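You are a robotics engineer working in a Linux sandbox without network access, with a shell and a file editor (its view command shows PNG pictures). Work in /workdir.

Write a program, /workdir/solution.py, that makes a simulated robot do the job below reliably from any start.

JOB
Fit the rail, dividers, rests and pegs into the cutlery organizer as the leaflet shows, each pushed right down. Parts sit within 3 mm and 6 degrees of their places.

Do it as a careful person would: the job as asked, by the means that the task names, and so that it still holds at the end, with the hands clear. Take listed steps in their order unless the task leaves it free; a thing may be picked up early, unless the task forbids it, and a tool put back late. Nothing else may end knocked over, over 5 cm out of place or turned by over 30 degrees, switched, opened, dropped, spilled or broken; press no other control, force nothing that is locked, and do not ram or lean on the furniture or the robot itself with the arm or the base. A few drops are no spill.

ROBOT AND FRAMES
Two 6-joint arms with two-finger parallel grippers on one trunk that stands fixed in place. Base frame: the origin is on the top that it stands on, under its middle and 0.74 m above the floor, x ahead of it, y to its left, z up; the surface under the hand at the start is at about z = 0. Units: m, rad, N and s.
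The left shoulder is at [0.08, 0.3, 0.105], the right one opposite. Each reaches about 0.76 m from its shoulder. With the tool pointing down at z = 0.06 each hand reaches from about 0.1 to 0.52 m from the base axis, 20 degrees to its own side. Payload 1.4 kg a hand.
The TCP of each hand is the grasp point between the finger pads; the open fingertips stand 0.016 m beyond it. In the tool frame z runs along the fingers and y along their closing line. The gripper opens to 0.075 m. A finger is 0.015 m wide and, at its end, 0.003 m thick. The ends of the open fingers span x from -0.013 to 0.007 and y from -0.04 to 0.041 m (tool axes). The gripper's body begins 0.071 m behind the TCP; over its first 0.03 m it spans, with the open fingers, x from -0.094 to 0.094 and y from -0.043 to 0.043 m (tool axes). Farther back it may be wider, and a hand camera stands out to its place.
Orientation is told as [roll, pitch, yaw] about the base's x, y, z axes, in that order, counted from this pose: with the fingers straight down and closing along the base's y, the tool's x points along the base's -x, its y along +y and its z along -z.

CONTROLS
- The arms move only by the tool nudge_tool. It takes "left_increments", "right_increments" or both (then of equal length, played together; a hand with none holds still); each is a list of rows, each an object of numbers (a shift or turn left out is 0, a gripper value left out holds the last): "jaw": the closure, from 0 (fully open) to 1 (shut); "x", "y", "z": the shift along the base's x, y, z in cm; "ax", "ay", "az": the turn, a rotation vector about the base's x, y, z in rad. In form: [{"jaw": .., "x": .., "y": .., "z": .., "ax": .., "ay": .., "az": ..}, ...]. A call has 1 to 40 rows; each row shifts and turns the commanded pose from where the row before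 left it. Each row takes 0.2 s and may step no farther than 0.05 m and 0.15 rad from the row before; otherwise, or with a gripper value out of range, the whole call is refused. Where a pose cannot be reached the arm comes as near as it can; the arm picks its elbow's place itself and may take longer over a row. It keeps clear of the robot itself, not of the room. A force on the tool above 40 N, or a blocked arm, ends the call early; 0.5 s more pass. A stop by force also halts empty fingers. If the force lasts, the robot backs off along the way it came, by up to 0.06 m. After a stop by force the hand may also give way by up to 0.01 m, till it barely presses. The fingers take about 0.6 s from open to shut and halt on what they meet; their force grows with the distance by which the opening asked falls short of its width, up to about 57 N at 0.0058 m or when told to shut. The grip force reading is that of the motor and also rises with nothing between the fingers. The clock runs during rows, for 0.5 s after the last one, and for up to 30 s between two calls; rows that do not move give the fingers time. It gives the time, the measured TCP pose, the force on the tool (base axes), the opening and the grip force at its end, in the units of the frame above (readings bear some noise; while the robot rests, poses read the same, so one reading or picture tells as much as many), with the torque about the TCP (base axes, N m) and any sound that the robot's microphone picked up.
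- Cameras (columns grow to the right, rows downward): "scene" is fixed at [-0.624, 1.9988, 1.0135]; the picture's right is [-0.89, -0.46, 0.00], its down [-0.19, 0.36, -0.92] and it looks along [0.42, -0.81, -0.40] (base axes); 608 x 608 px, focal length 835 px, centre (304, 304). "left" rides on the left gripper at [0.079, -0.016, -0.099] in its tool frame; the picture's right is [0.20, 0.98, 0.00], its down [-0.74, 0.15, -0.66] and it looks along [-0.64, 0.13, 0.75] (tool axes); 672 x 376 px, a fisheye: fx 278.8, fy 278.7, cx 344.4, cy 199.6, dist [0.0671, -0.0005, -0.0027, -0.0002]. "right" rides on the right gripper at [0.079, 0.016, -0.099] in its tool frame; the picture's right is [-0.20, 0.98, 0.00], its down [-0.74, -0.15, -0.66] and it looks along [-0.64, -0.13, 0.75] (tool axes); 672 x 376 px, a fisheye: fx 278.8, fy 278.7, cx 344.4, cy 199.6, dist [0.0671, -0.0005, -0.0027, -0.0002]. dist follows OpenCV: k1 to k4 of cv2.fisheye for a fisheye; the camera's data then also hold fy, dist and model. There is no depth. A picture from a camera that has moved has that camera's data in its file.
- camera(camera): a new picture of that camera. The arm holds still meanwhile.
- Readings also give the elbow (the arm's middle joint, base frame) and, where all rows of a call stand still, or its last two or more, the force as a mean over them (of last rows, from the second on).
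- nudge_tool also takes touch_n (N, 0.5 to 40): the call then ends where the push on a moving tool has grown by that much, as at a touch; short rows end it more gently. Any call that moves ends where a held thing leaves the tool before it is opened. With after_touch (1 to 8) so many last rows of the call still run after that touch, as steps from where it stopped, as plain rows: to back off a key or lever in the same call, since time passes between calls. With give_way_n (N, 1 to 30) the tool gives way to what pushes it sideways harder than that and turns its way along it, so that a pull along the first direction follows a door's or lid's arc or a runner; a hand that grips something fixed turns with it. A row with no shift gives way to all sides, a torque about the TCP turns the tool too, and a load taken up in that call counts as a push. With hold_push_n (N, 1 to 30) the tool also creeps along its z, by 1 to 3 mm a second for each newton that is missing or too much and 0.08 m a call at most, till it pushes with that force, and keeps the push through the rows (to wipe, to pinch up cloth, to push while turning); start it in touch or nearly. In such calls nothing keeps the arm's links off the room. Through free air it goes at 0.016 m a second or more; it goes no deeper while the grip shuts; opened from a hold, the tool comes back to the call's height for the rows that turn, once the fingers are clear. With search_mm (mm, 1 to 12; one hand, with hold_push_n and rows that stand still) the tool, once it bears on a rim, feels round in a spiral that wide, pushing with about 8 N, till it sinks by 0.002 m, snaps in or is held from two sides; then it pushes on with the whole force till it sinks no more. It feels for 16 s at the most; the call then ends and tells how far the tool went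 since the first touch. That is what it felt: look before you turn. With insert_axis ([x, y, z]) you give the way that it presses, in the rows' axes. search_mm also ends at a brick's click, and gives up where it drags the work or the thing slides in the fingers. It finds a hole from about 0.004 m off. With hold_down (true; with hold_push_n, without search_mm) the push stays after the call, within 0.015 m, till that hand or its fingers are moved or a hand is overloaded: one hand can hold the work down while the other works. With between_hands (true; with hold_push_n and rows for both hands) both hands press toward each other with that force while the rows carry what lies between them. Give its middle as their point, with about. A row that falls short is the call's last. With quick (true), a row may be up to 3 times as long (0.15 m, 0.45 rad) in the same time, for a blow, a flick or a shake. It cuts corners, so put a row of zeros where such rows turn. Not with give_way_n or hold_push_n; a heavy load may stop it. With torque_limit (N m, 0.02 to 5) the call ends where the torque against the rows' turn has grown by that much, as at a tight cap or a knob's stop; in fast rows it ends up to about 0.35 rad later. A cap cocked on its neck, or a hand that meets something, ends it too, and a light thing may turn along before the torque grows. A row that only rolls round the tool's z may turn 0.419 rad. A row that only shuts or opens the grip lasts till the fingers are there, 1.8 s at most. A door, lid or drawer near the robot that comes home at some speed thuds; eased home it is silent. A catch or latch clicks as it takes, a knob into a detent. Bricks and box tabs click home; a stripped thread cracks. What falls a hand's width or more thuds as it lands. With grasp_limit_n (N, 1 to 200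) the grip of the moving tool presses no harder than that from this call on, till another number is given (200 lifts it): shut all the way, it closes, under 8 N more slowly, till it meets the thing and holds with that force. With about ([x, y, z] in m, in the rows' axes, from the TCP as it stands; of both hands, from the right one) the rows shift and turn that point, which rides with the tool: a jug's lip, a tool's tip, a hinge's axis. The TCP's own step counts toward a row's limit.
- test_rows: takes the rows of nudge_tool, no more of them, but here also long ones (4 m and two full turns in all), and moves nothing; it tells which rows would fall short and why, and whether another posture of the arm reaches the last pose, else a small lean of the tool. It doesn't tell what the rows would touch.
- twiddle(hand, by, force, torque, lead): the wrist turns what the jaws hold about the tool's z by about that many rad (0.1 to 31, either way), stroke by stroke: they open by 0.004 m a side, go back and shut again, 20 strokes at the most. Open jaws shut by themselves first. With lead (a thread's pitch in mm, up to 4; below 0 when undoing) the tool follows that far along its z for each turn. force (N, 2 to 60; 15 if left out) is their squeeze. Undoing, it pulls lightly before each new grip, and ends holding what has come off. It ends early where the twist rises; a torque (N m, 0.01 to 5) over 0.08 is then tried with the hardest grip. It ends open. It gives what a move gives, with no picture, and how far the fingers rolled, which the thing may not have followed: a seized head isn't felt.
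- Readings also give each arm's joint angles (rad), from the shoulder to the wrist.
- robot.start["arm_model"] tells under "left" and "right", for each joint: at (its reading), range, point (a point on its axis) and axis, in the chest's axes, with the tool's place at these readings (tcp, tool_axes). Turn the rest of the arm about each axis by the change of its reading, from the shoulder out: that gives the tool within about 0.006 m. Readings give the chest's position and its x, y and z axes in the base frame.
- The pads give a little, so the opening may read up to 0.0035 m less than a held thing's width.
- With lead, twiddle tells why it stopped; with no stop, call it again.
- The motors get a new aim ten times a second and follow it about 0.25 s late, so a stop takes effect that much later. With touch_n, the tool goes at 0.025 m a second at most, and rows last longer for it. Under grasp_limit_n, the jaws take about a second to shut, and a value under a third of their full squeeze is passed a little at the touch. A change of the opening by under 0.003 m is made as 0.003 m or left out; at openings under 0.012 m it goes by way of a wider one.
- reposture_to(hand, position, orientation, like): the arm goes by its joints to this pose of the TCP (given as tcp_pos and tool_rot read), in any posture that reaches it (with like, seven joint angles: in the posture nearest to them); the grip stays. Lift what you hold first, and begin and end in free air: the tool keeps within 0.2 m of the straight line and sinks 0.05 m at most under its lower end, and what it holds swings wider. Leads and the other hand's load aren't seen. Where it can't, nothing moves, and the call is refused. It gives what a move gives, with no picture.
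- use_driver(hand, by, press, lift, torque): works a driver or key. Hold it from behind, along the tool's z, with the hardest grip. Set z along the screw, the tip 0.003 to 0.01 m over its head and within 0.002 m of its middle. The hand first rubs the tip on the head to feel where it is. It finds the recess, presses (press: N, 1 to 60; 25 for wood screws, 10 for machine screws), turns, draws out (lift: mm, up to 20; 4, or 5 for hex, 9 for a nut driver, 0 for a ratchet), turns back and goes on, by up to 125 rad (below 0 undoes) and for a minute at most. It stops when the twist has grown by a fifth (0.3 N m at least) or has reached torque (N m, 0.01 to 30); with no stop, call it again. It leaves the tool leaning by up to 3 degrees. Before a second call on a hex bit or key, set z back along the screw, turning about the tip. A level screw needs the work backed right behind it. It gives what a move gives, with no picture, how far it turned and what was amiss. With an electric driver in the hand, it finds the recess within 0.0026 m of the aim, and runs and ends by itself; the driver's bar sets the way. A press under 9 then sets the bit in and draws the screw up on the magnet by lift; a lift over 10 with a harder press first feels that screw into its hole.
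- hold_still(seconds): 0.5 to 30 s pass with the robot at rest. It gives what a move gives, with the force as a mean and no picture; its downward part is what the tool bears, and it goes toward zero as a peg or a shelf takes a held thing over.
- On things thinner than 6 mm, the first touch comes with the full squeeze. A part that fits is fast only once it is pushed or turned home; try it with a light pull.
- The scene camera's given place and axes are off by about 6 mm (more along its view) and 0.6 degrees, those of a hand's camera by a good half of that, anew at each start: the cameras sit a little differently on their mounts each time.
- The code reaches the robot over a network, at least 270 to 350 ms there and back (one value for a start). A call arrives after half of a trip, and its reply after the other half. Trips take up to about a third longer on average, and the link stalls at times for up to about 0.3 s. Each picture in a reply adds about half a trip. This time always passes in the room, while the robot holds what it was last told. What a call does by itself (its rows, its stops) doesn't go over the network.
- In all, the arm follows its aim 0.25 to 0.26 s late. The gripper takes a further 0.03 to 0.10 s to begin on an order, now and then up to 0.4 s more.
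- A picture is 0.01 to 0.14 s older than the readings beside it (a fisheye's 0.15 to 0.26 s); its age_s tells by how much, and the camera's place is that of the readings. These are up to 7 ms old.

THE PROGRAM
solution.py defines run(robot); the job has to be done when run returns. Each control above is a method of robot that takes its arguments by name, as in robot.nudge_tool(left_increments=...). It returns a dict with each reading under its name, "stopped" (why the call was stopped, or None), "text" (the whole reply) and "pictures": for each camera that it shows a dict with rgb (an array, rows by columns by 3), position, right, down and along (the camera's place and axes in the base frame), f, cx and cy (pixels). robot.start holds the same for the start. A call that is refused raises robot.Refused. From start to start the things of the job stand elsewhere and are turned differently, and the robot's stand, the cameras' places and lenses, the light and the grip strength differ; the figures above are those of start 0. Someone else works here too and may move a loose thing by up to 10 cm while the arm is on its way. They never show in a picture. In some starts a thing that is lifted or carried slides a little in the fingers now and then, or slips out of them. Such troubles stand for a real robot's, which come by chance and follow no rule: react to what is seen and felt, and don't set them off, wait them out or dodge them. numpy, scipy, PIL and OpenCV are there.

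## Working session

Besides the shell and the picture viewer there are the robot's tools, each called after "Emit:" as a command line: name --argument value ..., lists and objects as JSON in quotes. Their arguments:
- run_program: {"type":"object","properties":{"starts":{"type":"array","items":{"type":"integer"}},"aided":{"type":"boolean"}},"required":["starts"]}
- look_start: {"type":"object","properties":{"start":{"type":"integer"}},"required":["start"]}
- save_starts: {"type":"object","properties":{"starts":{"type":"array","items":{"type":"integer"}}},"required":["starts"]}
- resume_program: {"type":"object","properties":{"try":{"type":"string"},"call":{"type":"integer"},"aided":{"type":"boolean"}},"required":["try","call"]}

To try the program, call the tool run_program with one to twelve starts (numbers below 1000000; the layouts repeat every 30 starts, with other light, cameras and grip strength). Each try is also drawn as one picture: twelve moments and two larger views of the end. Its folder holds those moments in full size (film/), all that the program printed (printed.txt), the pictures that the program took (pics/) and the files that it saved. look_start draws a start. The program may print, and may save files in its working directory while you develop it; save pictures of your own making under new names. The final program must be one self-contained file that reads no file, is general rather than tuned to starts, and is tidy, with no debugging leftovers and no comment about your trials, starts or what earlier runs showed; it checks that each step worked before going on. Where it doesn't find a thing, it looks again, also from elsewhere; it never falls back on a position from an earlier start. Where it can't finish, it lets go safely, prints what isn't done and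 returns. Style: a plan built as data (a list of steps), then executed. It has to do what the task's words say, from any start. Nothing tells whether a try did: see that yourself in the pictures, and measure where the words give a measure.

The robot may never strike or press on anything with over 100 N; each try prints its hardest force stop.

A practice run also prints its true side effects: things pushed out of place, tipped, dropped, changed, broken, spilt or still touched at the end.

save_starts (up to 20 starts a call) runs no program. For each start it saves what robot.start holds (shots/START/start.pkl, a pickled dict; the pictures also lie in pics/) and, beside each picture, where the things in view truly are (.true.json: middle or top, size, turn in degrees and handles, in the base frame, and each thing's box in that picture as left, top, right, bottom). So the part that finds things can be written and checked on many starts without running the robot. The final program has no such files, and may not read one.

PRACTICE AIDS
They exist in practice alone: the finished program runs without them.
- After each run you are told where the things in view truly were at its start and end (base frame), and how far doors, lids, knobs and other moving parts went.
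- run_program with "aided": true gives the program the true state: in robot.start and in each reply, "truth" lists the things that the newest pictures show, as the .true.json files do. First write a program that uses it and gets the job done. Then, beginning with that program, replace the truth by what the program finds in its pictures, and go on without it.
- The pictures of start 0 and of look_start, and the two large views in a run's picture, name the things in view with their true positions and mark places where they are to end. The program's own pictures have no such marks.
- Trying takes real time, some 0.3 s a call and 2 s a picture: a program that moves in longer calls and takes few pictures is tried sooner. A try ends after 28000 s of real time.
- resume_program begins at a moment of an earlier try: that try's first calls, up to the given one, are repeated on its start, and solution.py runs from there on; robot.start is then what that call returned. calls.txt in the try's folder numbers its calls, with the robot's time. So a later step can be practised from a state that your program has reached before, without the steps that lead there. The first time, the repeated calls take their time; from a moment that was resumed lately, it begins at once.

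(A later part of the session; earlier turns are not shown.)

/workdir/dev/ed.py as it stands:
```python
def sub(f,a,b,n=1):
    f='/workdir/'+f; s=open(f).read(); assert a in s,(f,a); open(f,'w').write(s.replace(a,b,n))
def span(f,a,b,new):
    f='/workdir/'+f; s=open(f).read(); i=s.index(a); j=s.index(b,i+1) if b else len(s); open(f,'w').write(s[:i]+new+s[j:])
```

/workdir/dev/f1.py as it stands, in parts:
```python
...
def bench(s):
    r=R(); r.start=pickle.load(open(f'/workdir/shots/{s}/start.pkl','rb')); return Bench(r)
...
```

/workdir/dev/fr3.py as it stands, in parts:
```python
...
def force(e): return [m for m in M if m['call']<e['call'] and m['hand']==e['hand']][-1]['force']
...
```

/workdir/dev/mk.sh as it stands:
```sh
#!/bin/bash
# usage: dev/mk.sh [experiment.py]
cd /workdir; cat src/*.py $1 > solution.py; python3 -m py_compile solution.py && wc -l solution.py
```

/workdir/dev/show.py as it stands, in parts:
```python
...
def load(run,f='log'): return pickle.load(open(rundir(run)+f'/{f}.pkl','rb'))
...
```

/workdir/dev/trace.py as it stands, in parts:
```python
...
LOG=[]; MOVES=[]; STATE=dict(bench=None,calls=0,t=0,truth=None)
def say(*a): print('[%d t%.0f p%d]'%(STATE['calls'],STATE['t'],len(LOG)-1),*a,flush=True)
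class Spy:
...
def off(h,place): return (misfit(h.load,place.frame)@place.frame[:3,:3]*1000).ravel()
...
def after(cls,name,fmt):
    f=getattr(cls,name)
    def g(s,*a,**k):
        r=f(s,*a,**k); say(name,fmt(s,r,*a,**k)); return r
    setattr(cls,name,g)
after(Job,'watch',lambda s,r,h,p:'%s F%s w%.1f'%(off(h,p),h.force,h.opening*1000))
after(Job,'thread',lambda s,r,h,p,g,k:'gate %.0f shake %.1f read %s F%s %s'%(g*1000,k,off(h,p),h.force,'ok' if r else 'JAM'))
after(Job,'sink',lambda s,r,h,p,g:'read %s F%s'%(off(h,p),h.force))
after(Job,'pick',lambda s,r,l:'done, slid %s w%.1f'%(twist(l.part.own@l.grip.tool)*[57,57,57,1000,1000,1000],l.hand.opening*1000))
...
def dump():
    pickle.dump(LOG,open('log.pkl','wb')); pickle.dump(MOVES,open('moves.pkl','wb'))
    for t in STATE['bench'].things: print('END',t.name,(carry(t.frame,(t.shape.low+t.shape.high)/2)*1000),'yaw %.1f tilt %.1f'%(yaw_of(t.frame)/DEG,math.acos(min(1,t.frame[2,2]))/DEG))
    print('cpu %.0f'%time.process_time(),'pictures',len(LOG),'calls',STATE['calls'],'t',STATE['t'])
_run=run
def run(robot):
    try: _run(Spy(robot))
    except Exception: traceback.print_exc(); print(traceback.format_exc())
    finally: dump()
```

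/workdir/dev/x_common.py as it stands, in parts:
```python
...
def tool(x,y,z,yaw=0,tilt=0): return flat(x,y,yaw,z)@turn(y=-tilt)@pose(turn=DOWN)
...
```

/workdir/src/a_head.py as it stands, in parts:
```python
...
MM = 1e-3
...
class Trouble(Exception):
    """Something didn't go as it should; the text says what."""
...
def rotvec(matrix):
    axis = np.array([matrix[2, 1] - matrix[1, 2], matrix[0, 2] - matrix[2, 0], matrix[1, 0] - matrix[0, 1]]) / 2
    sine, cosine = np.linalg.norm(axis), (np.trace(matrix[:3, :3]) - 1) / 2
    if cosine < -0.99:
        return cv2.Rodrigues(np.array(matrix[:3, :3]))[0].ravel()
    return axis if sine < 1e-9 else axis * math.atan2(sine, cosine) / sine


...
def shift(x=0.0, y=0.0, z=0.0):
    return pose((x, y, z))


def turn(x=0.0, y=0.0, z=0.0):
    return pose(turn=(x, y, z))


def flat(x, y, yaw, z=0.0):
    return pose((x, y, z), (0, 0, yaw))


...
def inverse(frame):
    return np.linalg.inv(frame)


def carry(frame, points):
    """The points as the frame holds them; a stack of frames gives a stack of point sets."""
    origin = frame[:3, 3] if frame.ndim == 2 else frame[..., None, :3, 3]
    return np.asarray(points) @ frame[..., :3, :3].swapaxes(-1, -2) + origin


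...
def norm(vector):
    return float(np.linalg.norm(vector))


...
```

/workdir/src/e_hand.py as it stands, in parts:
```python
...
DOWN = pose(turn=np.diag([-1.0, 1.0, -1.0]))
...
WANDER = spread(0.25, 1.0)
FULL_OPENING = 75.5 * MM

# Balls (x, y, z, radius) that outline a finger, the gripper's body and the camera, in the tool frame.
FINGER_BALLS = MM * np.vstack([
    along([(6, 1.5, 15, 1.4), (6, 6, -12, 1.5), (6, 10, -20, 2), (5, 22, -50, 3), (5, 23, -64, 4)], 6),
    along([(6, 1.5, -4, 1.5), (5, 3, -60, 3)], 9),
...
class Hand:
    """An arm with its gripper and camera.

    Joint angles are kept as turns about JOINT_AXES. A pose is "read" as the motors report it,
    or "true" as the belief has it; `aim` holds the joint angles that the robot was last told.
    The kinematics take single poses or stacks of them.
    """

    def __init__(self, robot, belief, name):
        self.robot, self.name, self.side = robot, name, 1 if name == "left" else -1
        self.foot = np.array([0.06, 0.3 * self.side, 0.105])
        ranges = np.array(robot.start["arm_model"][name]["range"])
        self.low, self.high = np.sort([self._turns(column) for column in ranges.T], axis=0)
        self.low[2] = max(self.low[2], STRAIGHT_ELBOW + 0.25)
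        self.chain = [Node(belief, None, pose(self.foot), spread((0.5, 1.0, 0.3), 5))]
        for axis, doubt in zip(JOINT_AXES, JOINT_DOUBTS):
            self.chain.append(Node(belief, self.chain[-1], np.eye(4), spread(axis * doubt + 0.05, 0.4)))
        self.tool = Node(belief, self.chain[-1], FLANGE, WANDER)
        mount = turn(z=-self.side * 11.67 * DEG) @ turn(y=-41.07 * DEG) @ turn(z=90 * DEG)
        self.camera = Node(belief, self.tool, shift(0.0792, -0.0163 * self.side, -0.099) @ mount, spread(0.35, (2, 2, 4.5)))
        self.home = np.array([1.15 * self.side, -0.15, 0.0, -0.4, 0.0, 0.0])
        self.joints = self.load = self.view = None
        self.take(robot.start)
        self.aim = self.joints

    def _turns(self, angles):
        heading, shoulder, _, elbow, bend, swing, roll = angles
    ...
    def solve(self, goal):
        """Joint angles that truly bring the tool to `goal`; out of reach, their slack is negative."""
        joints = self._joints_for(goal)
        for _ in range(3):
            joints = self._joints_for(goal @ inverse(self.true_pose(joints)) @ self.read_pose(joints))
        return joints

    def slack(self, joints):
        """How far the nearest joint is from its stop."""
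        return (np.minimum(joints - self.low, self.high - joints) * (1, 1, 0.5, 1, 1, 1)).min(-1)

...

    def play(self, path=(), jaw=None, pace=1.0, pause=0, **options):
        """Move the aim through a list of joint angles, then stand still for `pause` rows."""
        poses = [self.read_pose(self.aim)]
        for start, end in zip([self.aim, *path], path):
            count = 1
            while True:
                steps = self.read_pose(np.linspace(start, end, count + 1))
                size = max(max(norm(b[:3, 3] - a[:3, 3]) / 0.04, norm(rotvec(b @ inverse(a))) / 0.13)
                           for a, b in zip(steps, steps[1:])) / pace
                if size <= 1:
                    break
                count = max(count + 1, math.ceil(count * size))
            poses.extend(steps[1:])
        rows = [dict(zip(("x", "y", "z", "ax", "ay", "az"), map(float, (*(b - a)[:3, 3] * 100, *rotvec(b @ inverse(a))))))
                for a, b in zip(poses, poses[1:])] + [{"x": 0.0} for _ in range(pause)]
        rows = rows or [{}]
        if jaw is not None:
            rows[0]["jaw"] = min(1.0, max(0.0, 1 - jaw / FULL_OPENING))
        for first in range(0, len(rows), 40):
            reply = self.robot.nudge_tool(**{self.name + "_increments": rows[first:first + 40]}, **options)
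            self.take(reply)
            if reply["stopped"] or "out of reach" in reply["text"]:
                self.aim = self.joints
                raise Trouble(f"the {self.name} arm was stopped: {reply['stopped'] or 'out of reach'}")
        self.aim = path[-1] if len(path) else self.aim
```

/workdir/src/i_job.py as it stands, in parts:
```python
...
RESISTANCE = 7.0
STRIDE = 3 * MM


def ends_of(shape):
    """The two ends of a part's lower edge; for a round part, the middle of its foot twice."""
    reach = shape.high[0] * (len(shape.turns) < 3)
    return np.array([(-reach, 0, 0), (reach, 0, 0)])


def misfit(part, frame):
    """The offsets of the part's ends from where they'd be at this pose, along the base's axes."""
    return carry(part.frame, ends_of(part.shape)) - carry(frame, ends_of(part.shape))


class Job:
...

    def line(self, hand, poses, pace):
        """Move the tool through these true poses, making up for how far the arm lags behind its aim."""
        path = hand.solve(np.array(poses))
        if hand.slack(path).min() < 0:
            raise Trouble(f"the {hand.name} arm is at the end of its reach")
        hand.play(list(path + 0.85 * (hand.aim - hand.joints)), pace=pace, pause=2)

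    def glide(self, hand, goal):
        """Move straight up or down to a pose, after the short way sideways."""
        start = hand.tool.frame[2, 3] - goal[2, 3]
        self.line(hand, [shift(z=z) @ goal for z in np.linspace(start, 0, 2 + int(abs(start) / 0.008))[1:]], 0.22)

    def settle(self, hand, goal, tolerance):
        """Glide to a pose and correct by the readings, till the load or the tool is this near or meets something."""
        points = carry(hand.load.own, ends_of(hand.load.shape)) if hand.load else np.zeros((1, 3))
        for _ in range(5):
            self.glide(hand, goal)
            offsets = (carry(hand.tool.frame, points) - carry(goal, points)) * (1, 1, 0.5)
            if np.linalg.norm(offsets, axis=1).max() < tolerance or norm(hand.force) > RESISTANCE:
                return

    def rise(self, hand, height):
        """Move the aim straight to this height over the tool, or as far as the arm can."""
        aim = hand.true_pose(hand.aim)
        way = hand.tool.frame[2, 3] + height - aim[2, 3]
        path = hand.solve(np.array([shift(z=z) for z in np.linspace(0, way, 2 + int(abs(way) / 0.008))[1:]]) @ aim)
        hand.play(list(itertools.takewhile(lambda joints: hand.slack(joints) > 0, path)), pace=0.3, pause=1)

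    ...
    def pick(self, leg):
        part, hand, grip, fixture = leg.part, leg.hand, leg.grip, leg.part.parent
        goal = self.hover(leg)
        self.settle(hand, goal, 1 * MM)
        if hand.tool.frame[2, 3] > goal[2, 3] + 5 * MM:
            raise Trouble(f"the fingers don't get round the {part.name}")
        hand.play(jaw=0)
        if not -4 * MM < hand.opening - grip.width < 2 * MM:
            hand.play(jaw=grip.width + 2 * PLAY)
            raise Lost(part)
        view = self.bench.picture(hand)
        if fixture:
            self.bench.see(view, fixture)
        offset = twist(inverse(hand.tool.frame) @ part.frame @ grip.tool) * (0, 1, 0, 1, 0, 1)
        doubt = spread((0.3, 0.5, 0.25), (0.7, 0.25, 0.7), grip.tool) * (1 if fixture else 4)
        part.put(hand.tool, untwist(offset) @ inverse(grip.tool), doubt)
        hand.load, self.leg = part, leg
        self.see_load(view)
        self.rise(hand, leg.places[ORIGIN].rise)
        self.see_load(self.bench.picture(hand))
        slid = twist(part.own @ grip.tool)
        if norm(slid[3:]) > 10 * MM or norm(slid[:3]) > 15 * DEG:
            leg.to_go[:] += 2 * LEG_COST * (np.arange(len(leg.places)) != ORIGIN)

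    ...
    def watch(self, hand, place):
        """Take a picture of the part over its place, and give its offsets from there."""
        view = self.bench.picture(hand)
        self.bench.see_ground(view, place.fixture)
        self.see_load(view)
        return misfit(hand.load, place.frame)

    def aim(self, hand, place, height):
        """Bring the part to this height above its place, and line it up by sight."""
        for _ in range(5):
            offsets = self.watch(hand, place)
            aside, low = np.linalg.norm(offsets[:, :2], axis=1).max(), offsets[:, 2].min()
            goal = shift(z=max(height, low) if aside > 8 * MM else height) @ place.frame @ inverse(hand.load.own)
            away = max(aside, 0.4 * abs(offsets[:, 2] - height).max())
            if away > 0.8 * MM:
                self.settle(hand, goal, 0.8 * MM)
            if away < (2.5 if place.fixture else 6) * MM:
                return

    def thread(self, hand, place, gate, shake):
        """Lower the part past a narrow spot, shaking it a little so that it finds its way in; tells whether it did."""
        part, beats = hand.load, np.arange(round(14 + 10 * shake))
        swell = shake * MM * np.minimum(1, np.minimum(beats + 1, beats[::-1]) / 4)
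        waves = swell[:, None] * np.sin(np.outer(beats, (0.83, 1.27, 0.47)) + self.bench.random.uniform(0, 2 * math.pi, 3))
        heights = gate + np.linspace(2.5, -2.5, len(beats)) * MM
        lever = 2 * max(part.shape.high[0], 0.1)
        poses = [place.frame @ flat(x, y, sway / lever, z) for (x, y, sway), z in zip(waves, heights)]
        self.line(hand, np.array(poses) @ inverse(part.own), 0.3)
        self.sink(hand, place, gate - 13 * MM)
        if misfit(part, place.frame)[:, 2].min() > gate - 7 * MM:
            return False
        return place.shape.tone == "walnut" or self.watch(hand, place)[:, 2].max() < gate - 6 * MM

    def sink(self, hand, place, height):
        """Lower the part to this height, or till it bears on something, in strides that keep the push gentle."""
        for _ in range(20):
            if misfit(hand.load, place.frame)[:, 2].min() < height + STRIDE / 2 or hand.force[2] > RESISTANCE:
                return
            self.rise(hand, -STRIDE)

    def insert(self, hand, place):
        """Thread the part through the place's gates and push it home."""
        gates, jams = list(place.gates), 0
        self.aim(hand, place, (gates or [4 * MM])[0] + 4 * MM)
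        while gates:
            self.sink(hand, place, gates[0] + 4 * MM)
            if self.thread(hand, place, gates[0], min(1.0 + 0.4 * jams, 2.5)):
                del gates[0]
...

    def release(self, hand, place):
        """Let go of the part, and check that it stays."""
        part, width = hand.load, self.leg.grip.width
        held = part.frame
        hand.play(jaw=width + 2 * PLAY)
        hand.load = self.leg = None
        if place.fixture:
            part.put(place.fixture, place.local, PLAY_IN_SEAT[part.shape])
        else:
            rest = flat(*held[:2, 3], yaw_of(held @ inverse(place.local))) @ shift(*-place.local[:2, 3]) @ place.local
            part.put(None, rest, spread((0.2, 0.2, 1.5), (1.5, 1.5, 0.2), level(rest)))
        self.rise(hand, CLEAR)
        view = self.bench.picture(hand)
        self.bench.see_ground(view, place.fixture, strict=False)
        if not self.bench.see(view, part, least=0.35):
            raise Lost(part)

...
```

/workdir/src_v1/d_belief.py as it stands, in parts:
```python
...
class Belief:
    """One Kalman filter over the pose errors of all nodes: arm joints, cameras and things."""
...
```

View /workdir/pics/a.png

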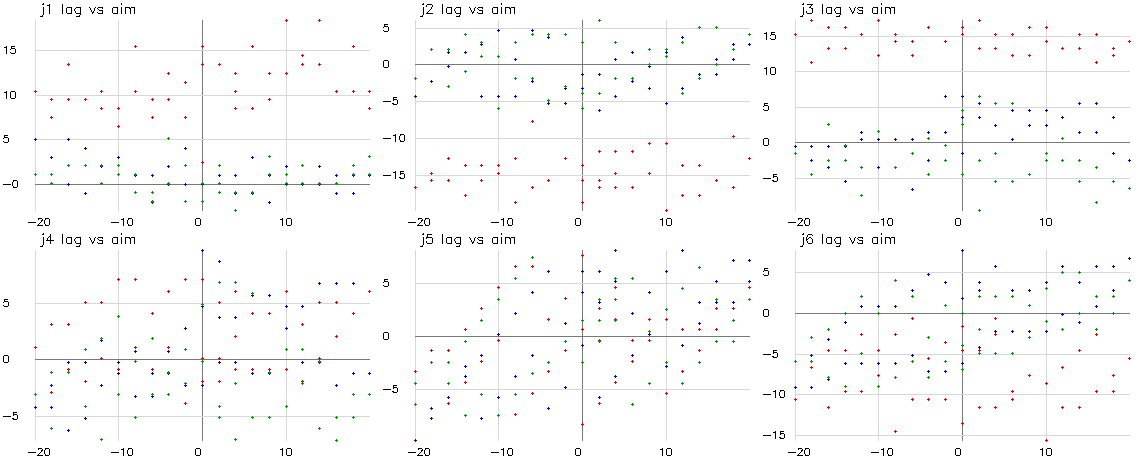

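```bash
cd /workdir/dev; cat > x6.py <<'E'

np.set_printoptions(precision=2,suppress=True,linewidth=200)
def run(robot):
    b=Belief(); h=Hand(robot,b,'left'); G=flat(0.36,0.25,0,0.16)@turn(y=-0.35)@DOWN; h.play([h.solve(G)],pace=0.6,pause=2)
    last=[None]
    def go(tag,rows,n):
        for _ in range(n): r=robot.nudge_tool(left_increments=rows)
        now=np.r_[np.array(r['left_tcp_pos'])*1000,np.array(r['left_tool_rot'])*1000]
        print(tag,now-last[0] if last[0] is not None else now,flush=True); last[0]=now
    go('start',[{'x':0.3}],1)
    go('x 0.004 x120 = 4.8',[{'x':0.004}]*40,3)
    go('x 0.014 x120 = 16.8',[{'x':0.014}]*40,3)
    go('x back 21.6',[{'x':-0.216}]*10,1)
    go('az 0.0004 x80 = 32',[{'az':0.0004}]*40,2)
    go('az 0.0014 x80 = 112',[{'az':0.0014}]*40,2)
    go('az back',[{'az':-0.0144}]*10,1)
    go('dither x',[{'x':0.3},{'x':-0.3}]*4,12)
    go('dither z',[{'z':0.6},{'z':-0.6}]*4,12)
    go('dither ay',[{'ay':0.02},{'ay':-0.02}]*4,12)
    go('dither ay+z',[{'ay':0.02,'z':0.6},{'ay':-0.02,'z':-0.6}]*4,12)
    go('decay',[{'x':0.4},{'x':-0.7},{'x':0.5},{'x':-0.3},{'x':0.1},{'x':0.0}],12)
    go('one row',[{'x':0.1}],1)
    for k in range(8): robot.nudge_tool(left_increments=[{'z':0.6}]); robot.nudge_tool(left_increments=[{'z':-0.2}]*3)
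    go('up and down',[{'x':0.0}],1)
E
cd ..; dev/mk.sh dev/x6.py
```

```text
1691 solution.py
```

Emit:
run_program --starts '[12]' --aided true

```text
start 12: the program ran to its end; ended at 260 s after 92 calls; force stops 0; side effects: none; picture: runs/016_start12/film.png
truly, at the start (base frame, m): cutlery organizer middle [0.316, 0.219, 0.03], turned -85.0 degrees; cross rail middle [0.36, 0.58, 0.028], turned 0.0 degrees; long divider middle [0.305, 0.54, 0.028], turned 0.0 degrees; long divider middle [0.305, 0.5, 0.028], turned 0.0 degrees; long divider middle [0.305, 0.46, 0.028], turned 0.0 degrees; short divider middle [0.393, -0.085, 0.028], turned 0.0 degrees; short divider middle [0.393, -0.155, 0.028], turned 0.0 degrees; dish peg middle [0.26, -0.065, 0.043], turned -90.0 degrees; dish peg middle [0.26, -0.12, 0.043], turned -90.0 degrees; dish peg middle [0.26, -0.175, 0.043], turned -90.0 degrees; dish peg middle [0.315, -0.065, 0.043], turned -90.0 degrees; dish peg middle [0.315, -0.12, 0.043], turned -90.0 degrees; dish peg middle [0.315, -0.175, 0.043], turned -90.0 degrees; cutlery rest middle [0.196, -0.004, 0.009], turned -20.0 degrees; cutlery rest middle [0.163, -0.103, 0.02], turned 83.0 degrees; cutlery rest middle [0.277, -0.266, 0.02], turned 160.0 degrees
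truly, at the end (base frame, m): cutlery organizer middle [0.316, 0.219, 0.03], turned -85.0 degrees; cross rail middle [0.36, 0.58, 0.028], turned 0.0 degrees; long divider middle [0.305, 0.54, 0.028], turned 0.0 degrees; long divider middle [0.305, 0.5, 0.028], turned 0.0 degrees; long divider middle [0.305, 0.46, 0.028], turned 0.0 degrees; short divider middle [0.393, -0.085, 0.028], turned 0.0 degrees; short divider middle [0.393, -0.155, 0.028], turned 0.0 degrees; dish peg middle [0.26, -0.065, 0.043], turned -90.0 degrees; dish peg middle [0.26, -0.12, 0.043], turned -90.0 degrees; dish peg middle [0.26, -0.175, 0.043], turned -90.0 degrees; dish peg middle [0.315, -0.065, 0.043], turned -90.0 degrees; dish peg middle [0.315, -0.12, 0.043], turned -90.0 degrees; dish peg middle [0.315, -0.175, 0.043], turned -90.0 degrees; cutlery rest middle [0.196, -0.004, 0.009], turned -20.0 degrees; cutlery rest middle [0.163, -0.103, 0.02], turned 83.0 degrees; cutlery rest middle [0.277, -0.266, 0.02], turned 160.0 degrees
start [ 362.2  248.4  161.3    0.  -347.    -2. ]
x 0.004 x120 = 4.8 [ 0.2  1.4 -0.4  0.   0.   2. ]
x 0.014 x120 = 16.8 [11.6  0.1 -0.8  0.   2.   2. ]
x back 21.6 [-20.4   0.1   0.7   0.   -6.   -9. ]
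az 0.0004 x80 = 32 [-0.4 -1.  -0.7 -7.   2.  23. ]
az 0.0014 x80 = 112 [  0.3   0.4   0.8   4.   -3.  120. ]
az back [  -1.3    0.9   -1.1    8.     6.  -138. ]
dither x [ 1.7 -0.8  0.5 -1.  -1.  -5. ]
dither z [-1.4  0.2  0.   1.   3.   0. ]
dither ay [ 0.  -0.8  0.2 -3.   0.   0. ]
dither ay+z [-0.6  0.8 -0.6 -6.  -2.   0. ]
decay [ 0.8 -0.7  0.4  1.  -3.   0. ]
one row [ 0.2 -0.1 -0.1  0.   0.   0. ]
up and down [0.1 0.5 0.2 0.  3.  0. ]
```

```bash
cd /workdir/dev; cat > e1.py <<'E'
from ed import *
f='src/e_hand.py'
sub(f,'''FULL_OPENING = 75.5 * MM
''','''FULL_OPENING = 75.5 * MM

# A tremor of the joints that hardly moves the TCP, but keeps their friction from holding the tool off its way.
TREMOR = np.array([0.008, 0.014, -0.014, 0.014, -0.014, -0.014])
''')
sub(f,'''`aim` holds the joint angles that the robot was last told.
    The kinematics take single poses or stacks of them.''','''`aim` holds the joint angles that the robot was last told,
    and `sag` how far the joints fall short of them. The kinematics take single poses or stacks of them.''')
sub(f,'''        self.aim = self.joints

    def _turns''','''        self.aim, self.sag = self.joints, np.zeros(6)

    def _turns''')
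sub(f,'''        rows = [dict(zip(("x", "y", "z", "ax", "ay", "az"), map(float, (*(b - a)[:3, 3] * 100, *rotvec(b @ inverse(a))))))
                for a, b in zip(poses, poses[1:])] + [{"x": 0.0} for _ in range(pause)]
        rows = rows or [{}]
''','''        shifts = np.diff([np.round(frame[:3, 3] * 100, 2) for frame in poses], axis=0)  # the robot takes whole 0.1 mm
        rows = [dict(zip(("x", "y", "z", "ax", "ay", "az"), map(float, (*step, *rotvec(b @ inverse(a))))))
                for step, a, b in zip(shifts, poses, poses[1:])] + [{"x": 0.0} for _ in range(pause)]
        rows = rows or [{}]
''')
sub(f,'''    def play(self, path=(), jaw=None, pace=1.0, pause=0, **options):''','''    def play(self, path=(), jaw=None, pace=1.0, pause=0):''')
sub(f,''': rows[first:first + 40]}, **options)''',''': rows[first:first + 40]})''')
s=open('/workdir/'+f).read().rstrip('\n')+'''

    def creep(self, poses):
        """Move the tool exactly through these true poses, one to a row, with a tremor that dies away at the end."""
        path = self.solve(np.array([*poses] + [poses[-1]] * max(3, 8 - len(poses))))
        if self.slack(path).min() < 0:
            raise Trouble(f"the {self.name} arm is at the end of its reach")
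        beats = np.arange(len(path))[::-1]
        self.play(list(path + self.sag + np.outer((-1) ** beats * np.minimum(beats / 5, 1), TREMOR)), pause=1)
'''
open('/workdir/'+f,'w').write(s)

f='src/i_job.py'
span(f,'''    def line(self, hand''','''    def rise(self''','''    def glide(self, hand, goal):
        """Move straight up or down to a pose, after the short way sideways."""
        start = hand.tool.frame[2, 3] - goal[2, 3]
        hand.creep([shift(z=z) @ goal for z in np.linspace(start, 0, 2 + int(abs(start) / 0.007))[1:]])

    def settle(self, hand, goal, tolerance):
        """Glide to a pose and correct by the readings, till the load or the tool is this near or meets something."""
        points = carry(hand.load.own, ends_of(hand.load.shape)) if hand.load else np.zeros((1, 3))
        for _ in range(4):
            self.glide(hand, goal)
            if norm(hand.force) > RESISTANCE:
                return
            hand.sag += np.clip(0.6 * (hand.aim - hand.joints - hand.sag), -0.005, 0.005)
            offsets = (carry(hand.tool.frame, points) - carry(goal, points)) * (1, 1, 0.5)
            if np.linalg.norm(offsets, axis=1).max() < tolerance:
                return

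''')
span(f,'''    def aim(self, hand, place''','''    def release(self''','''    def aim(self, hand, place, height):
        """Bring the part to this height above its place, and line it up by sight."""
        for _ in range(5):
            offsets = self.watch(hand, place)
            aside, low = np.linalg.norm(offsets[:, :2], axis=1).max(), offsets[:, 2].min()
            if max(aside, 0.4 * abs(offsets[:, 2] - height).max()) < (2.5 if place.fixture else 6) * MM:
                return
            over = shift(z=max(height, low) if aside > 8 * MM else height) @ place.frame
            self.settle(hand, over @ inverse(hand.load.own), 1.5 * MM)

    def sink(self, hand, frame, heights):
        """Lower the part to each of these heights above a pose; tells whether it met nothing on the way."""
        for height in heights:
            if hand.force[2] > RESISTANCE:
                break
            self.glide(hand, shift(z=height) @ frame @ inverse(hand.load.own))
        return hand.force[2] < RESISTANCE

    def thread(self, hand, place, gate, jams):
        """Lower the part past a narrow spot and tell whether it went in; each jam widens the search for the way."""
        part, pinned = hand.load, place.shape.tone == "walnut"
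        aside = (0.85 if pinned else 0.4) * MM * math.sqrt(jams)
        frame = place.frame @ shift(aside * math.cos(2.4 * jams), aside * math.sin(2.4 * jams), 0)
        frame = shift(z=gate) @ frame
        self.settle(hand, shift(z=3 * MM) @ frame @ inverse(part.own), 0.8 * MM)
        beats = np.arange(16 + 2 * min(jams, 6))
        swell = (0.4 + 0.15 * min(jams, 6)) * MM * np.minimum(1, np.minimum(beats + 1, beats[::-1]) / 3)
        waves = swell[:, None] * np.sin(np.outer(beats, (1.1, 1.5, 0.7)) + self.bench.random.uniform(0, 2 * math.pi, 3))
        lever = max(part.shape.high[0], 0.1)
        hand.creep([shift(z=z) @ frame @ flat(x, y, sway / lever) @ inverse(part.own)
                    for (x, y, sway), z in zip(waves, np.linspace(2, -2.5, len(beats)) * MM)])
        if not self.sink(hand, frame, np.array([-4.5, -6.5] if pinned else [-5, -9]) * MM):
            return False
        return pinned or self.watch(hand, place)[:, 2].max() < gate - 4.5 * MM

    def insert(self, hand, place):
        """Thread the part through the place's gates and push it home."""
        gates, jams = list(place.gates), 0
        self.aim(hand, place, (gates or [4 * MM])[0] + 4 * MM)
        while gates:
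            if self.thread(hand, place, gates[0], jams):
                del gates[0]
                continue
            jams += 1
            if jams == MOST_JAMS:
                raise Trouble(f"the {hand.load.name} won't go in")
            gates = gates if jams % 4 else list(place.gates)
            self.rise(hand, (gates[0] + 4 * MM if jams % 4 else place.rise) - misfit(hand.load, place.frame)[:, 2].min())
            self.aim(hand, place, gates[0] + 4 * MM)
        self.sink(hand, place.frame, np.arange(1, -8, -2) * MM)
        self.rise(hand, 1 * MM)
        if self.watch(hand, place)[:, 2].max() > (3.5 if place.fixture else 6) * MM:
            raise Trouble(f"the {hand.load.name} won't go right down")

''')
sub(f,'''STRIDE = 3 * MM
''','''MOST_JAMS = 16
''')
sub(f,"self.settle(hand, goal, 1 * MM)","self.settle(hand, goal, 1.2 * MM)")
f='dev/trace.py'
sub(f,'''def say(*a): print('[%d t%.0f p%d]'%(STATE['calls'],STATE['t'],len(LOG)-1),*a,flush=True)''','''OUT=open('trace.txt','w')
def say(*a): print('[%d t%.0f p%d]'%(STATE['calls'],STATE['t'],len(LOG)-1),*a,flush=True,file=OUT)''')
sub(f,"'gate %.0f shake %.1f read","'gate %.0f jams %d read")
sub(f,"after(Job,'sink',lambda s,r,h,p,g:'read %s F%s'%(off(h,p),h.force))","after(Job,'sink',lambda s,r,h,p,g:'read %s F%s sag %s'%((misfit(h.load,p)@p[:3,:3]*1000).ravel(),h.force,h.sag*1000))")
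sub(f,"for t in STATE['bench'].things: print('END'","for t in STATE['bench'].things: say('END'")
sub(f,"except Exception: traceback.print_exc(); print(traceback.format_exc())","except Exception as e: say(traceback.format_exc()); print('CRASH',repr(e))")
sub(f,"'calls',STATE['calls'],'t',STATE['t'])","'troubles',STATE.get('troubles',0),'jams',open('trace.txt').read().count('JAM'))")
E
python3 e1.py; cd ..; dev/mk.sh dev/trace.py
```

```text
1757 solution.py
```

Emit:
run_program --starts '[9,12,1,2]' --aided true

```text
start 9: the program ran to its end; ended at 1286 s after 547 calls; force stops 0; side effects: none; picture: runs/017_start9/film.png
truly, at the start (base frame, m): cutlery organizer middle [0.279, 0.29, 0.03], turned -95.0 degrees; cross rail middle [0.36, 0.68, 0.028], turned 0.0 degrees; long divider middle [0.305, 0.64, 0.028], turned 0.0 degrees; long divider middle [0.305, 0.6, 0.028], turned 0.0 degrees; long divider middle [0.305, 0.56, 0.028], turned 0.0 degrees; short divider middle [0.393, 0.015, 0.028], turned 0.0 degrees; short divider middle [0.393, -0.055, 0.028], turned 0.0 degrees; dish peg middle [0.26, 0.035, 0.043], turned -90.0 degrees; dish peg middle [0.26, -0.02, 0.043], turned -90.0 degrees; dish peg middle [0.26, -0.075, 0.043], turned -90.0 degrees; dish peg middle [0.315, 0.035, 0.043], turned -90.0 degrees; dish peg middle [0.315, -0.02, 0.043], turned -90.0 degrees; dish peg middle [0.315, -0.075, 0.043], turned -90.0 degrees; cutlery rest middle [0.2, 0.04, 0.025], turned -90.0 degrees; cutlery rest middle [0.093, -0.027, 0.02], turned 159.0 degrees; cutlery rest middle [0.202, -0.169, 0.02], turned -28.0 degrees
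truly, at the end (base frame, m): cutlery organizer middle [0.279, 0.29, 0.03], turned -95.0 degrees; cross rail middle [0.34, 0.286, 0.037], turned -95.0 degrees; long divider middle [0.278, 0.296, 0.037], turned -5.0 degrees; long divider middle [0.283, 0.354, 0.037], turned -5.0 degrees; long divider middle [0.288, 0.412, 0.037], turned -4.0 degrees; short divider middle [0.361, 0.227, 0.037], turned -5.0 degrees; short divider middle [0.356, 0.166, 0.037], turned -5.0 degrees; dish peg middle [0.309, 0.221, 0.043], turned -4.0 degrees; dish peg middle [0.268, 0.269, 0.043], turned -93.0 degrees; dish peg middle [0.224, 0.272, 0.043], turned -79.0 degrees; dish peg middle [0.305, 0.177, 0.043], turned -19.0 degrees; dish peg middle [0.258, 0.137, 0.043], turned -94.0 degrees; dish peg middle [0.214, 0.141, 0.043], turned -125.0 degrees; cutlery rest middle [0.296, 0.382, 0.025], turned 85.0 degrees; cutlery rest middle [0.291, 0.325, 0.025], turned -95.0 degrees; cutlery rest middle [0.301, 0.442, 0.025], turned 85.0 degrees
cpu 55 pictures 153 troubles 3 jams 1

start 12: the program ran to its end; ended at 871 s after 368 calls; force stops 0; side effects: none; picture: runs/017_start12/film.png
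truly, at the start (base frame, m): cutlery organizer middle [0.316, 0.219, 0.03], turned -85.0 degrees; cross rail middle [0.36, 0.58, 0.028], turned 0.0 degrees; long divider middle [0.305, 0.54, 0.028], turned 0.0 degrees; long divider middle [0.305, 0.5, 0.028], turned 0.0 degrees; long divider middle [0.305, 0.46, 0.028], turned 0.0 degrees; short divider middle [0.393, -0.085, 0.028], turned 0.0 degrees; short divider middle [0.393, -0.155, 0.028], turned 0.0 degrees; dish peg middle [0.26, -0.065, 0.043], turned -90.0 degrees; dish peg middle [0.26, -0.12, 0.043], turned -90.0 degrees; dish peg middle [0.26, -0.175, 0.043], turned -90.0 degrees; dish peg middle [0.315, -0.065, 0.043], turned -90.0 degrees; dish peg middle [0.315, -0.12, 0.043], turned -90.0 degrees; dish peg middle [0.315, -0.175, 0.043], turned -90.0 degrees; cutlery rest middle [0.196, -0.004, 0.009], turned -20.0 degrees; cutlery rest middle [0.163, -0.103, 0.02], turned 83.0 degrees; cutlery rest middle [0.277, -0.266, 0.02], turned 160.0 degrees
truly, at the end (base frame, m): cutlery organizer middle [0.316, 0.219, 0.03], turned -85.0 degrees; cross rail middle [0.377, 0.224, 0.037], turned -85.0 degrees; long divider middle [0.311, 0.282, 0.037], turned 5.0 degrees; long divider middle [0.307, 0.34, 0.037], turned 5.0 degrees; long divider middle [0.315, 0.225, 0.037], turned 5.0 degrees; short divider middle [0.407, 0.17, 0.037], turned 4.0 degrees; short divider middle [0.412, 0.108, 0.037], turned 5.0 degrees; dish peg middle [0.26, -0.065, 0.043], turned -90.0 degrees; dish peg middle [0.26, -0.12, 0.043], turned -90.0 degrees; dish peg middle [0.26, -0.175, 0.043], turned -90.0 degrees; dish peg middle [0.315, -0.065, 0.043], turned -90.0 degrees; dish peg middle [0.315, -0.12, 0.043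], turned -90.0 degrees; dish peg middle [0.315, -0.175, 0.043], turned -90.0 degrees; cutlery rest middle [0.092, 0.133, 0.009], turned 90.0 degrees; cutlery rest middle [0.314, 0.372, 0.025], turned -85.0 degrees; cutlery rest middle [0.319, 0.313, 0.025], turned -85.0 degrees
CRASH RuntimeError('development limit')
cpu 66 pictures 113 troubles 9 jams 0

start 1: the program ran to its end; ended at 1343 s after 551 calls; force stops 2, the hardest at 52 N; side effects: org rest0 is still touched; org long2 does not stay where it was left; org short0 does not stay where it was left; org long0 does not stay where it was left; org short1 does not stay where it was left; org rail does not stay where it was left; picture: runs/017_start1/film.png
truly, at the start (base frame, m): cutlery organizer middle [0.33, 0.299, 0.03], turned 91.0 degrees; cross rail middle [0.36, 0.68, 0.028], turned 0.0 degrees; long divider middle [0.305, 0.64, 0.028], turned 0.0 degrees; long divider middle [0.305, 0.6, 0.028], turned 0.0 degrees; long divider middle [0.305, 0.56, 0.028], turned 0.0 degrees; short divider middle [0.393, 0.015, 0.028], turned 0.0 degrees; short divider middle [0.393, -0.055, 0.028], turned 0.0 degrees; dish peg middle [0.26, 0.035, 0.043], turned -90.0 degrees; dish peg middle [0.26, -0.02, 0.043], turned -90.0 degrees; dish peg middle [0.26, -0.075, 0.043], turned -90.0 degrees; dish peg middle [0.315, 0.035, 0.043], turned -90.0 degrees; dish peg middle [0.315, -0.02, 0.043], turned -90.0 degrees; dish peg middle [0.315, -0.075, 0.043], turned -90.0 degrees; cutlery rest middle [0.14, 0.182, 0.02], turned 13.0 degrees; cutlery rest middle [0.112, 0.054, 0.02], turned -101.0 degrees; cutlery rest middle [0.049, -0.12, 0.02], turned 75.0 degrees
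truly, at the end (base frame, m): cutlery organizer middle [0.33, 0.303, 0.03], turned 91.0 degrees; cross rail middle [0.267, 0.301, 0.046], turned 91.0 degrees; long divider middle [0.331, 0.181, 0.052], turned -179.0 degrees; long divider middle [0.331, 0.239, 0.051], turned -179.0 degrees; long divider middle [0.33, 0.297, 0.043], turned -179.0 degrees; short divider middle [0.24, 0.419, 0.039], turned -179.0 degrees; short divider middle [0.241, 0.357, 0.041], turned -179.0 degrees; dish peg middle [0.26, 0.035, 0.043], turned -90.0 degrees; dish peg middle [0.26, -0.02, 0.043], turned -90.0 degrees; dish peg middle [0.315, -0.075, 0.043], turned -90.0 degrees; cutlery rest middle [0.319, 0.214, 0.056], turned -89.0 degrees; cutlery rest middle [0.323, 0.15, 0.025], turned -89.0 degrees; cutlery rest middle [0.049, -0.12, 0.02], turned 75.0 degrees; leaflet middle [0.588, 0.336, 0.133], turned -91.0 degrees
CRASH RuntimeError('development limit')
cpu 59 pictures 149 troubles 9 jams 11

start 2: the program ran to its end; ended at 1070 s after 444 calls; force stops 1, the hardest at 42 N; side effects: org rest0 is still touched; picture: runs/017_start2/film.png
truly, at the start (base frame, m): cutlery organizer middle [0.28, -0.05, 0.03], turned -5.0 degrees; cross rail middle [0.36, 0.28, 0.028], turned 0.0 degrees; long divider middle [0.305, 0.24, 0.028], turned 0.0 degrees; long divider middle [0.305, 0.2, 0.028], turned 0.0 degrees; long divider middle [0.305, 0.16, 0.028], turned 0.0 degrees; short divider middle [0.393, -0.385, 0.028], turned 0.0 degrees; short divider middle [0.393, -0.455, 0.028], turned 0.0 degrees; dish peg middle [0.26, -0.365, 0.043], turned -90.0 degrees; dish peg middle [0.26, -0.42, 0.043], turned -90.0 degrees; dish peg middle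 [0.26, -0.475, 0.043], turned -90.0 degrees; dish peg middle [0.315, -0.365, 0.043], turned -90.0 degrees; dish peg middle [0.315, -0.42, 0.043], turned -90.0 degrees; dish peg middle [0.315, -0.475, 0.043], turned -90.0 degrees; cutlery rest middle [0.193, -0.295, 0.009], turned -169.0 degrees; cutlery rest middle [0.2, -0.42, 0.025], turned -90.0 degrees; cutlery rest middle [0.181, -0.589, 0.02], turned -93.0 degrees
truly, at the end (base frame, m): cutlery organizer middle [0.28, -0.05, 0.03], turned -5.0 degrees; cross rail middle [0.285, 0.011, 0.037], turned -5.0 degrees; long divider middle [0.216, -0.045, 0.037], turned 86.0 degrees; long divider middle [0.275, -0.049, 0.037], turned 85.0 degrees; long divider middle [0.158, -0.04, 0.037], turned 86.0 degrees; short divider middle [0.343, 0.033, 0.037], turned 86.0 degrees; short divider middle [0.404, 0.027, 0.037], turned 85.0 degrees; dish peg middle [0.26, -0.365, 0.043], turned -89.0 degrees; dish peg middle [0.26, -0.42, 0.043], turned -90.0 degrees; dish peg middle [0.26, -0.475, 0.043], turned -90.0 degrees; dish peg middle [0.315, -0.365, 0.043], turned -90.0 degrees; dish peg middle [0.315, -0.42, 0.043], turned -90.0 degrees; dish peg middle [0.315, -0.475, 0.043], turned -90.0 degrees; cutlery rest middle [0.247, -0.04, 0.07], turned 178.0 degrees; cutlery rest middle [0.188, -0.033, 0.025], turned -3.0 degrees; cutlery rest middle [0.129, -0.028, 0.025], turned 176.0 degrees
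CRASH RuntimeError('development limit')
cpu 57 pictures 129 troubles 9 jams 2
```

```bash
cd /workdir; cat > dev/tr.sh <<'E'
#!/bin/bash
# tr.sh RUN_START from-pattern lines
f=/workdir/runs/${1%_*}_start${1#*_}/trace.txt
grep -v "footprint\|   fit .*[^T]$\|\] put $\|\] plan $\|TROUBLE in put\| sink " $f | awk "/$2/{p=1} p" | head -${3:-40} | sed 's/  */ /g; s/\[ /[/g; s/ t[0-9]* p/ p/' | cut -c1-${4:-150}
E
chmod +x dev/tr.sh; grep TROUBLE runs/017_start9/trace.txt; dev/tr.sh 017_12 "= rest 3" 60
```

```text
[54 t168 p20] TROUBLE in insert the rail won't go right down
[54 t168 p20] TROUBLE in put the rail won't go right down
[331 t787 p95] TROUBLE in insert the rest won't go right down
[331 t787 p95] TROUBLE in put the rest won't go right down
[427 t1021 p120] TROUBLE in insert the peg won't go right down
[427 t1021 p120] TROUBLE in put the peg won't go right down
[320 p96] fit =========== rest 3
[320 p96] pick rest left cost 33.8 at [194. -16.7 8.9] tool [0. 10. 18.] tilt 1.57
[327 p99] pick done, slid [-0.2 -1. 0.2 -1. -0.2 2.5] w45.1
[327 p99] destination 63 None [110. 133. 8.9]
[328 p99] insert None [110. 133. 8.9]
[329 p100] watch [1. 64.1 -0.9 1. 64.3 -0.7] F[1.7 -1.2 1.1] w45.1
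[331 p101] watch [-0.1 7.5 -1.4 -0.1 7.5 -1.3] F[-0.4 1. -0.3] w45.1
[336 p102] watch [0.5 -1.1 -0.1 0.5 -0.9 0. ] F[-0.1 0.7 -1.5] w45.1
[339 p103] pick rest left cost 19.8 at [109.3 132.7 8.9] tool [0. 10. 24.] tilt 0.90
[343 p104] TROUBLE in pick the left arm was stopped: out of reach
[343 p104] back_off 
[343 p104] pick rest left cost 19.8 at [109.3 132.7 8.9] tool [0. 10. 24.] tilt 0.90
[346 p105] TROUBLE in pick the left arm was stopped: out of reach
[346 p105] back_off 
[346 p105] pick rest left cost 19.8 at [109.1 132.7 9. ] tool [0. 10. 24.] tilt 0.90
[349 p106] TROUBLE in pick the left arm was stopped: out of reach
[349 p106] back_off 
[349 p106] pick rest left cost 19.8 at [109.1 132.7 9. ] tool [0. 10. 24.] tilt 0.90
[352 p107] TROUBLE in pick the left arm was stopped: out of reach
[352 p107] back_off 
[352 p107] pick rest left cost 19.8 at [109.2 132.6 9. ] tool [0. 10. 24.] tilt 0.90
[355 p108] TROUBLE in pick the left arm was stopped: out of reach
[355 p108] back_off 
[356 p108] pick rest left cost 19.8 at [109.2 132.6 9.1] tool [0. 10. 24.] tilt 0.90
[359 p109] TROUBLE in pick the left arm was stopped: out of reach
[359 p109] back_off 
[359 p109] pick rest left cost 19.8 at [109.2 132.6 9.1] tool [0. 10. 24.] tilt 0.90
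[362 p110] TROUBLE in pick the left arm was stopped: out of reach
[362 p110] back_off 
[362 p110] pick rest left cost 19.8 at [109.1 132.6 9.1] tool [0. 10. 24.] tilt 0.90
[365 p111] TROUBLE in pick the left arm was stopped: out of reach
[365 p111] back_off 
[365 p111] pick rest left cost 19.8 at [109.1 132.6 9.1] tool [0. 10. 24.] tilt 0.90
[368 p112] TROUBLE in pick the left arm was stopped: out of reach
[368 p112] Traceback (most recent call last):
 File "solution.py", line 1755, in run
 try: _run(Spy(robot))
 ~~~~^^^^^^^^^^^^
 File "solution.py", line 1674, in run
 Job(robot).do(PLAN)
 ~~~~~~~~~~~~~^^^^^^
 File "solution.py", line 1668, in do
 self.fit(step)
 ~~~~~~~~^^^^^^
 File "solution.py", line 1720, in g
 try: return f(s,*a,**k)
 ~^^^^^^^^^^
 File "solution.py", line 1647, in fit
 self.back_off()
 ~~~~~~~~~~~~~^^
 File "solution.py", line 1746, in back
 if STATE['troubles']>LIMIT: raise RuntimeError('development limit')
 ^^^^^^^^^^^^^^^^^^^^^^^^^^^^^^^^^^^^^^^
RuntimeError: development limit

[368 p112] END organizer [323.2 217.8 29.5] yaw -85.7 tilt 0.1
[368 p112] END rack [312.9 520.3 10.4] yaw -0.2 tilt 0.1
[368 p112] END board [310.1 -121.4 10.3] yaw -0.3 tilt 0.1
[368 p112] END rail [384.6 222.6 37.2] yaw -85.7 tilt 0.2
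[368 p112] END long divider [322.5 223.6 37.2] yaw 4.1 tilt 0.1
```

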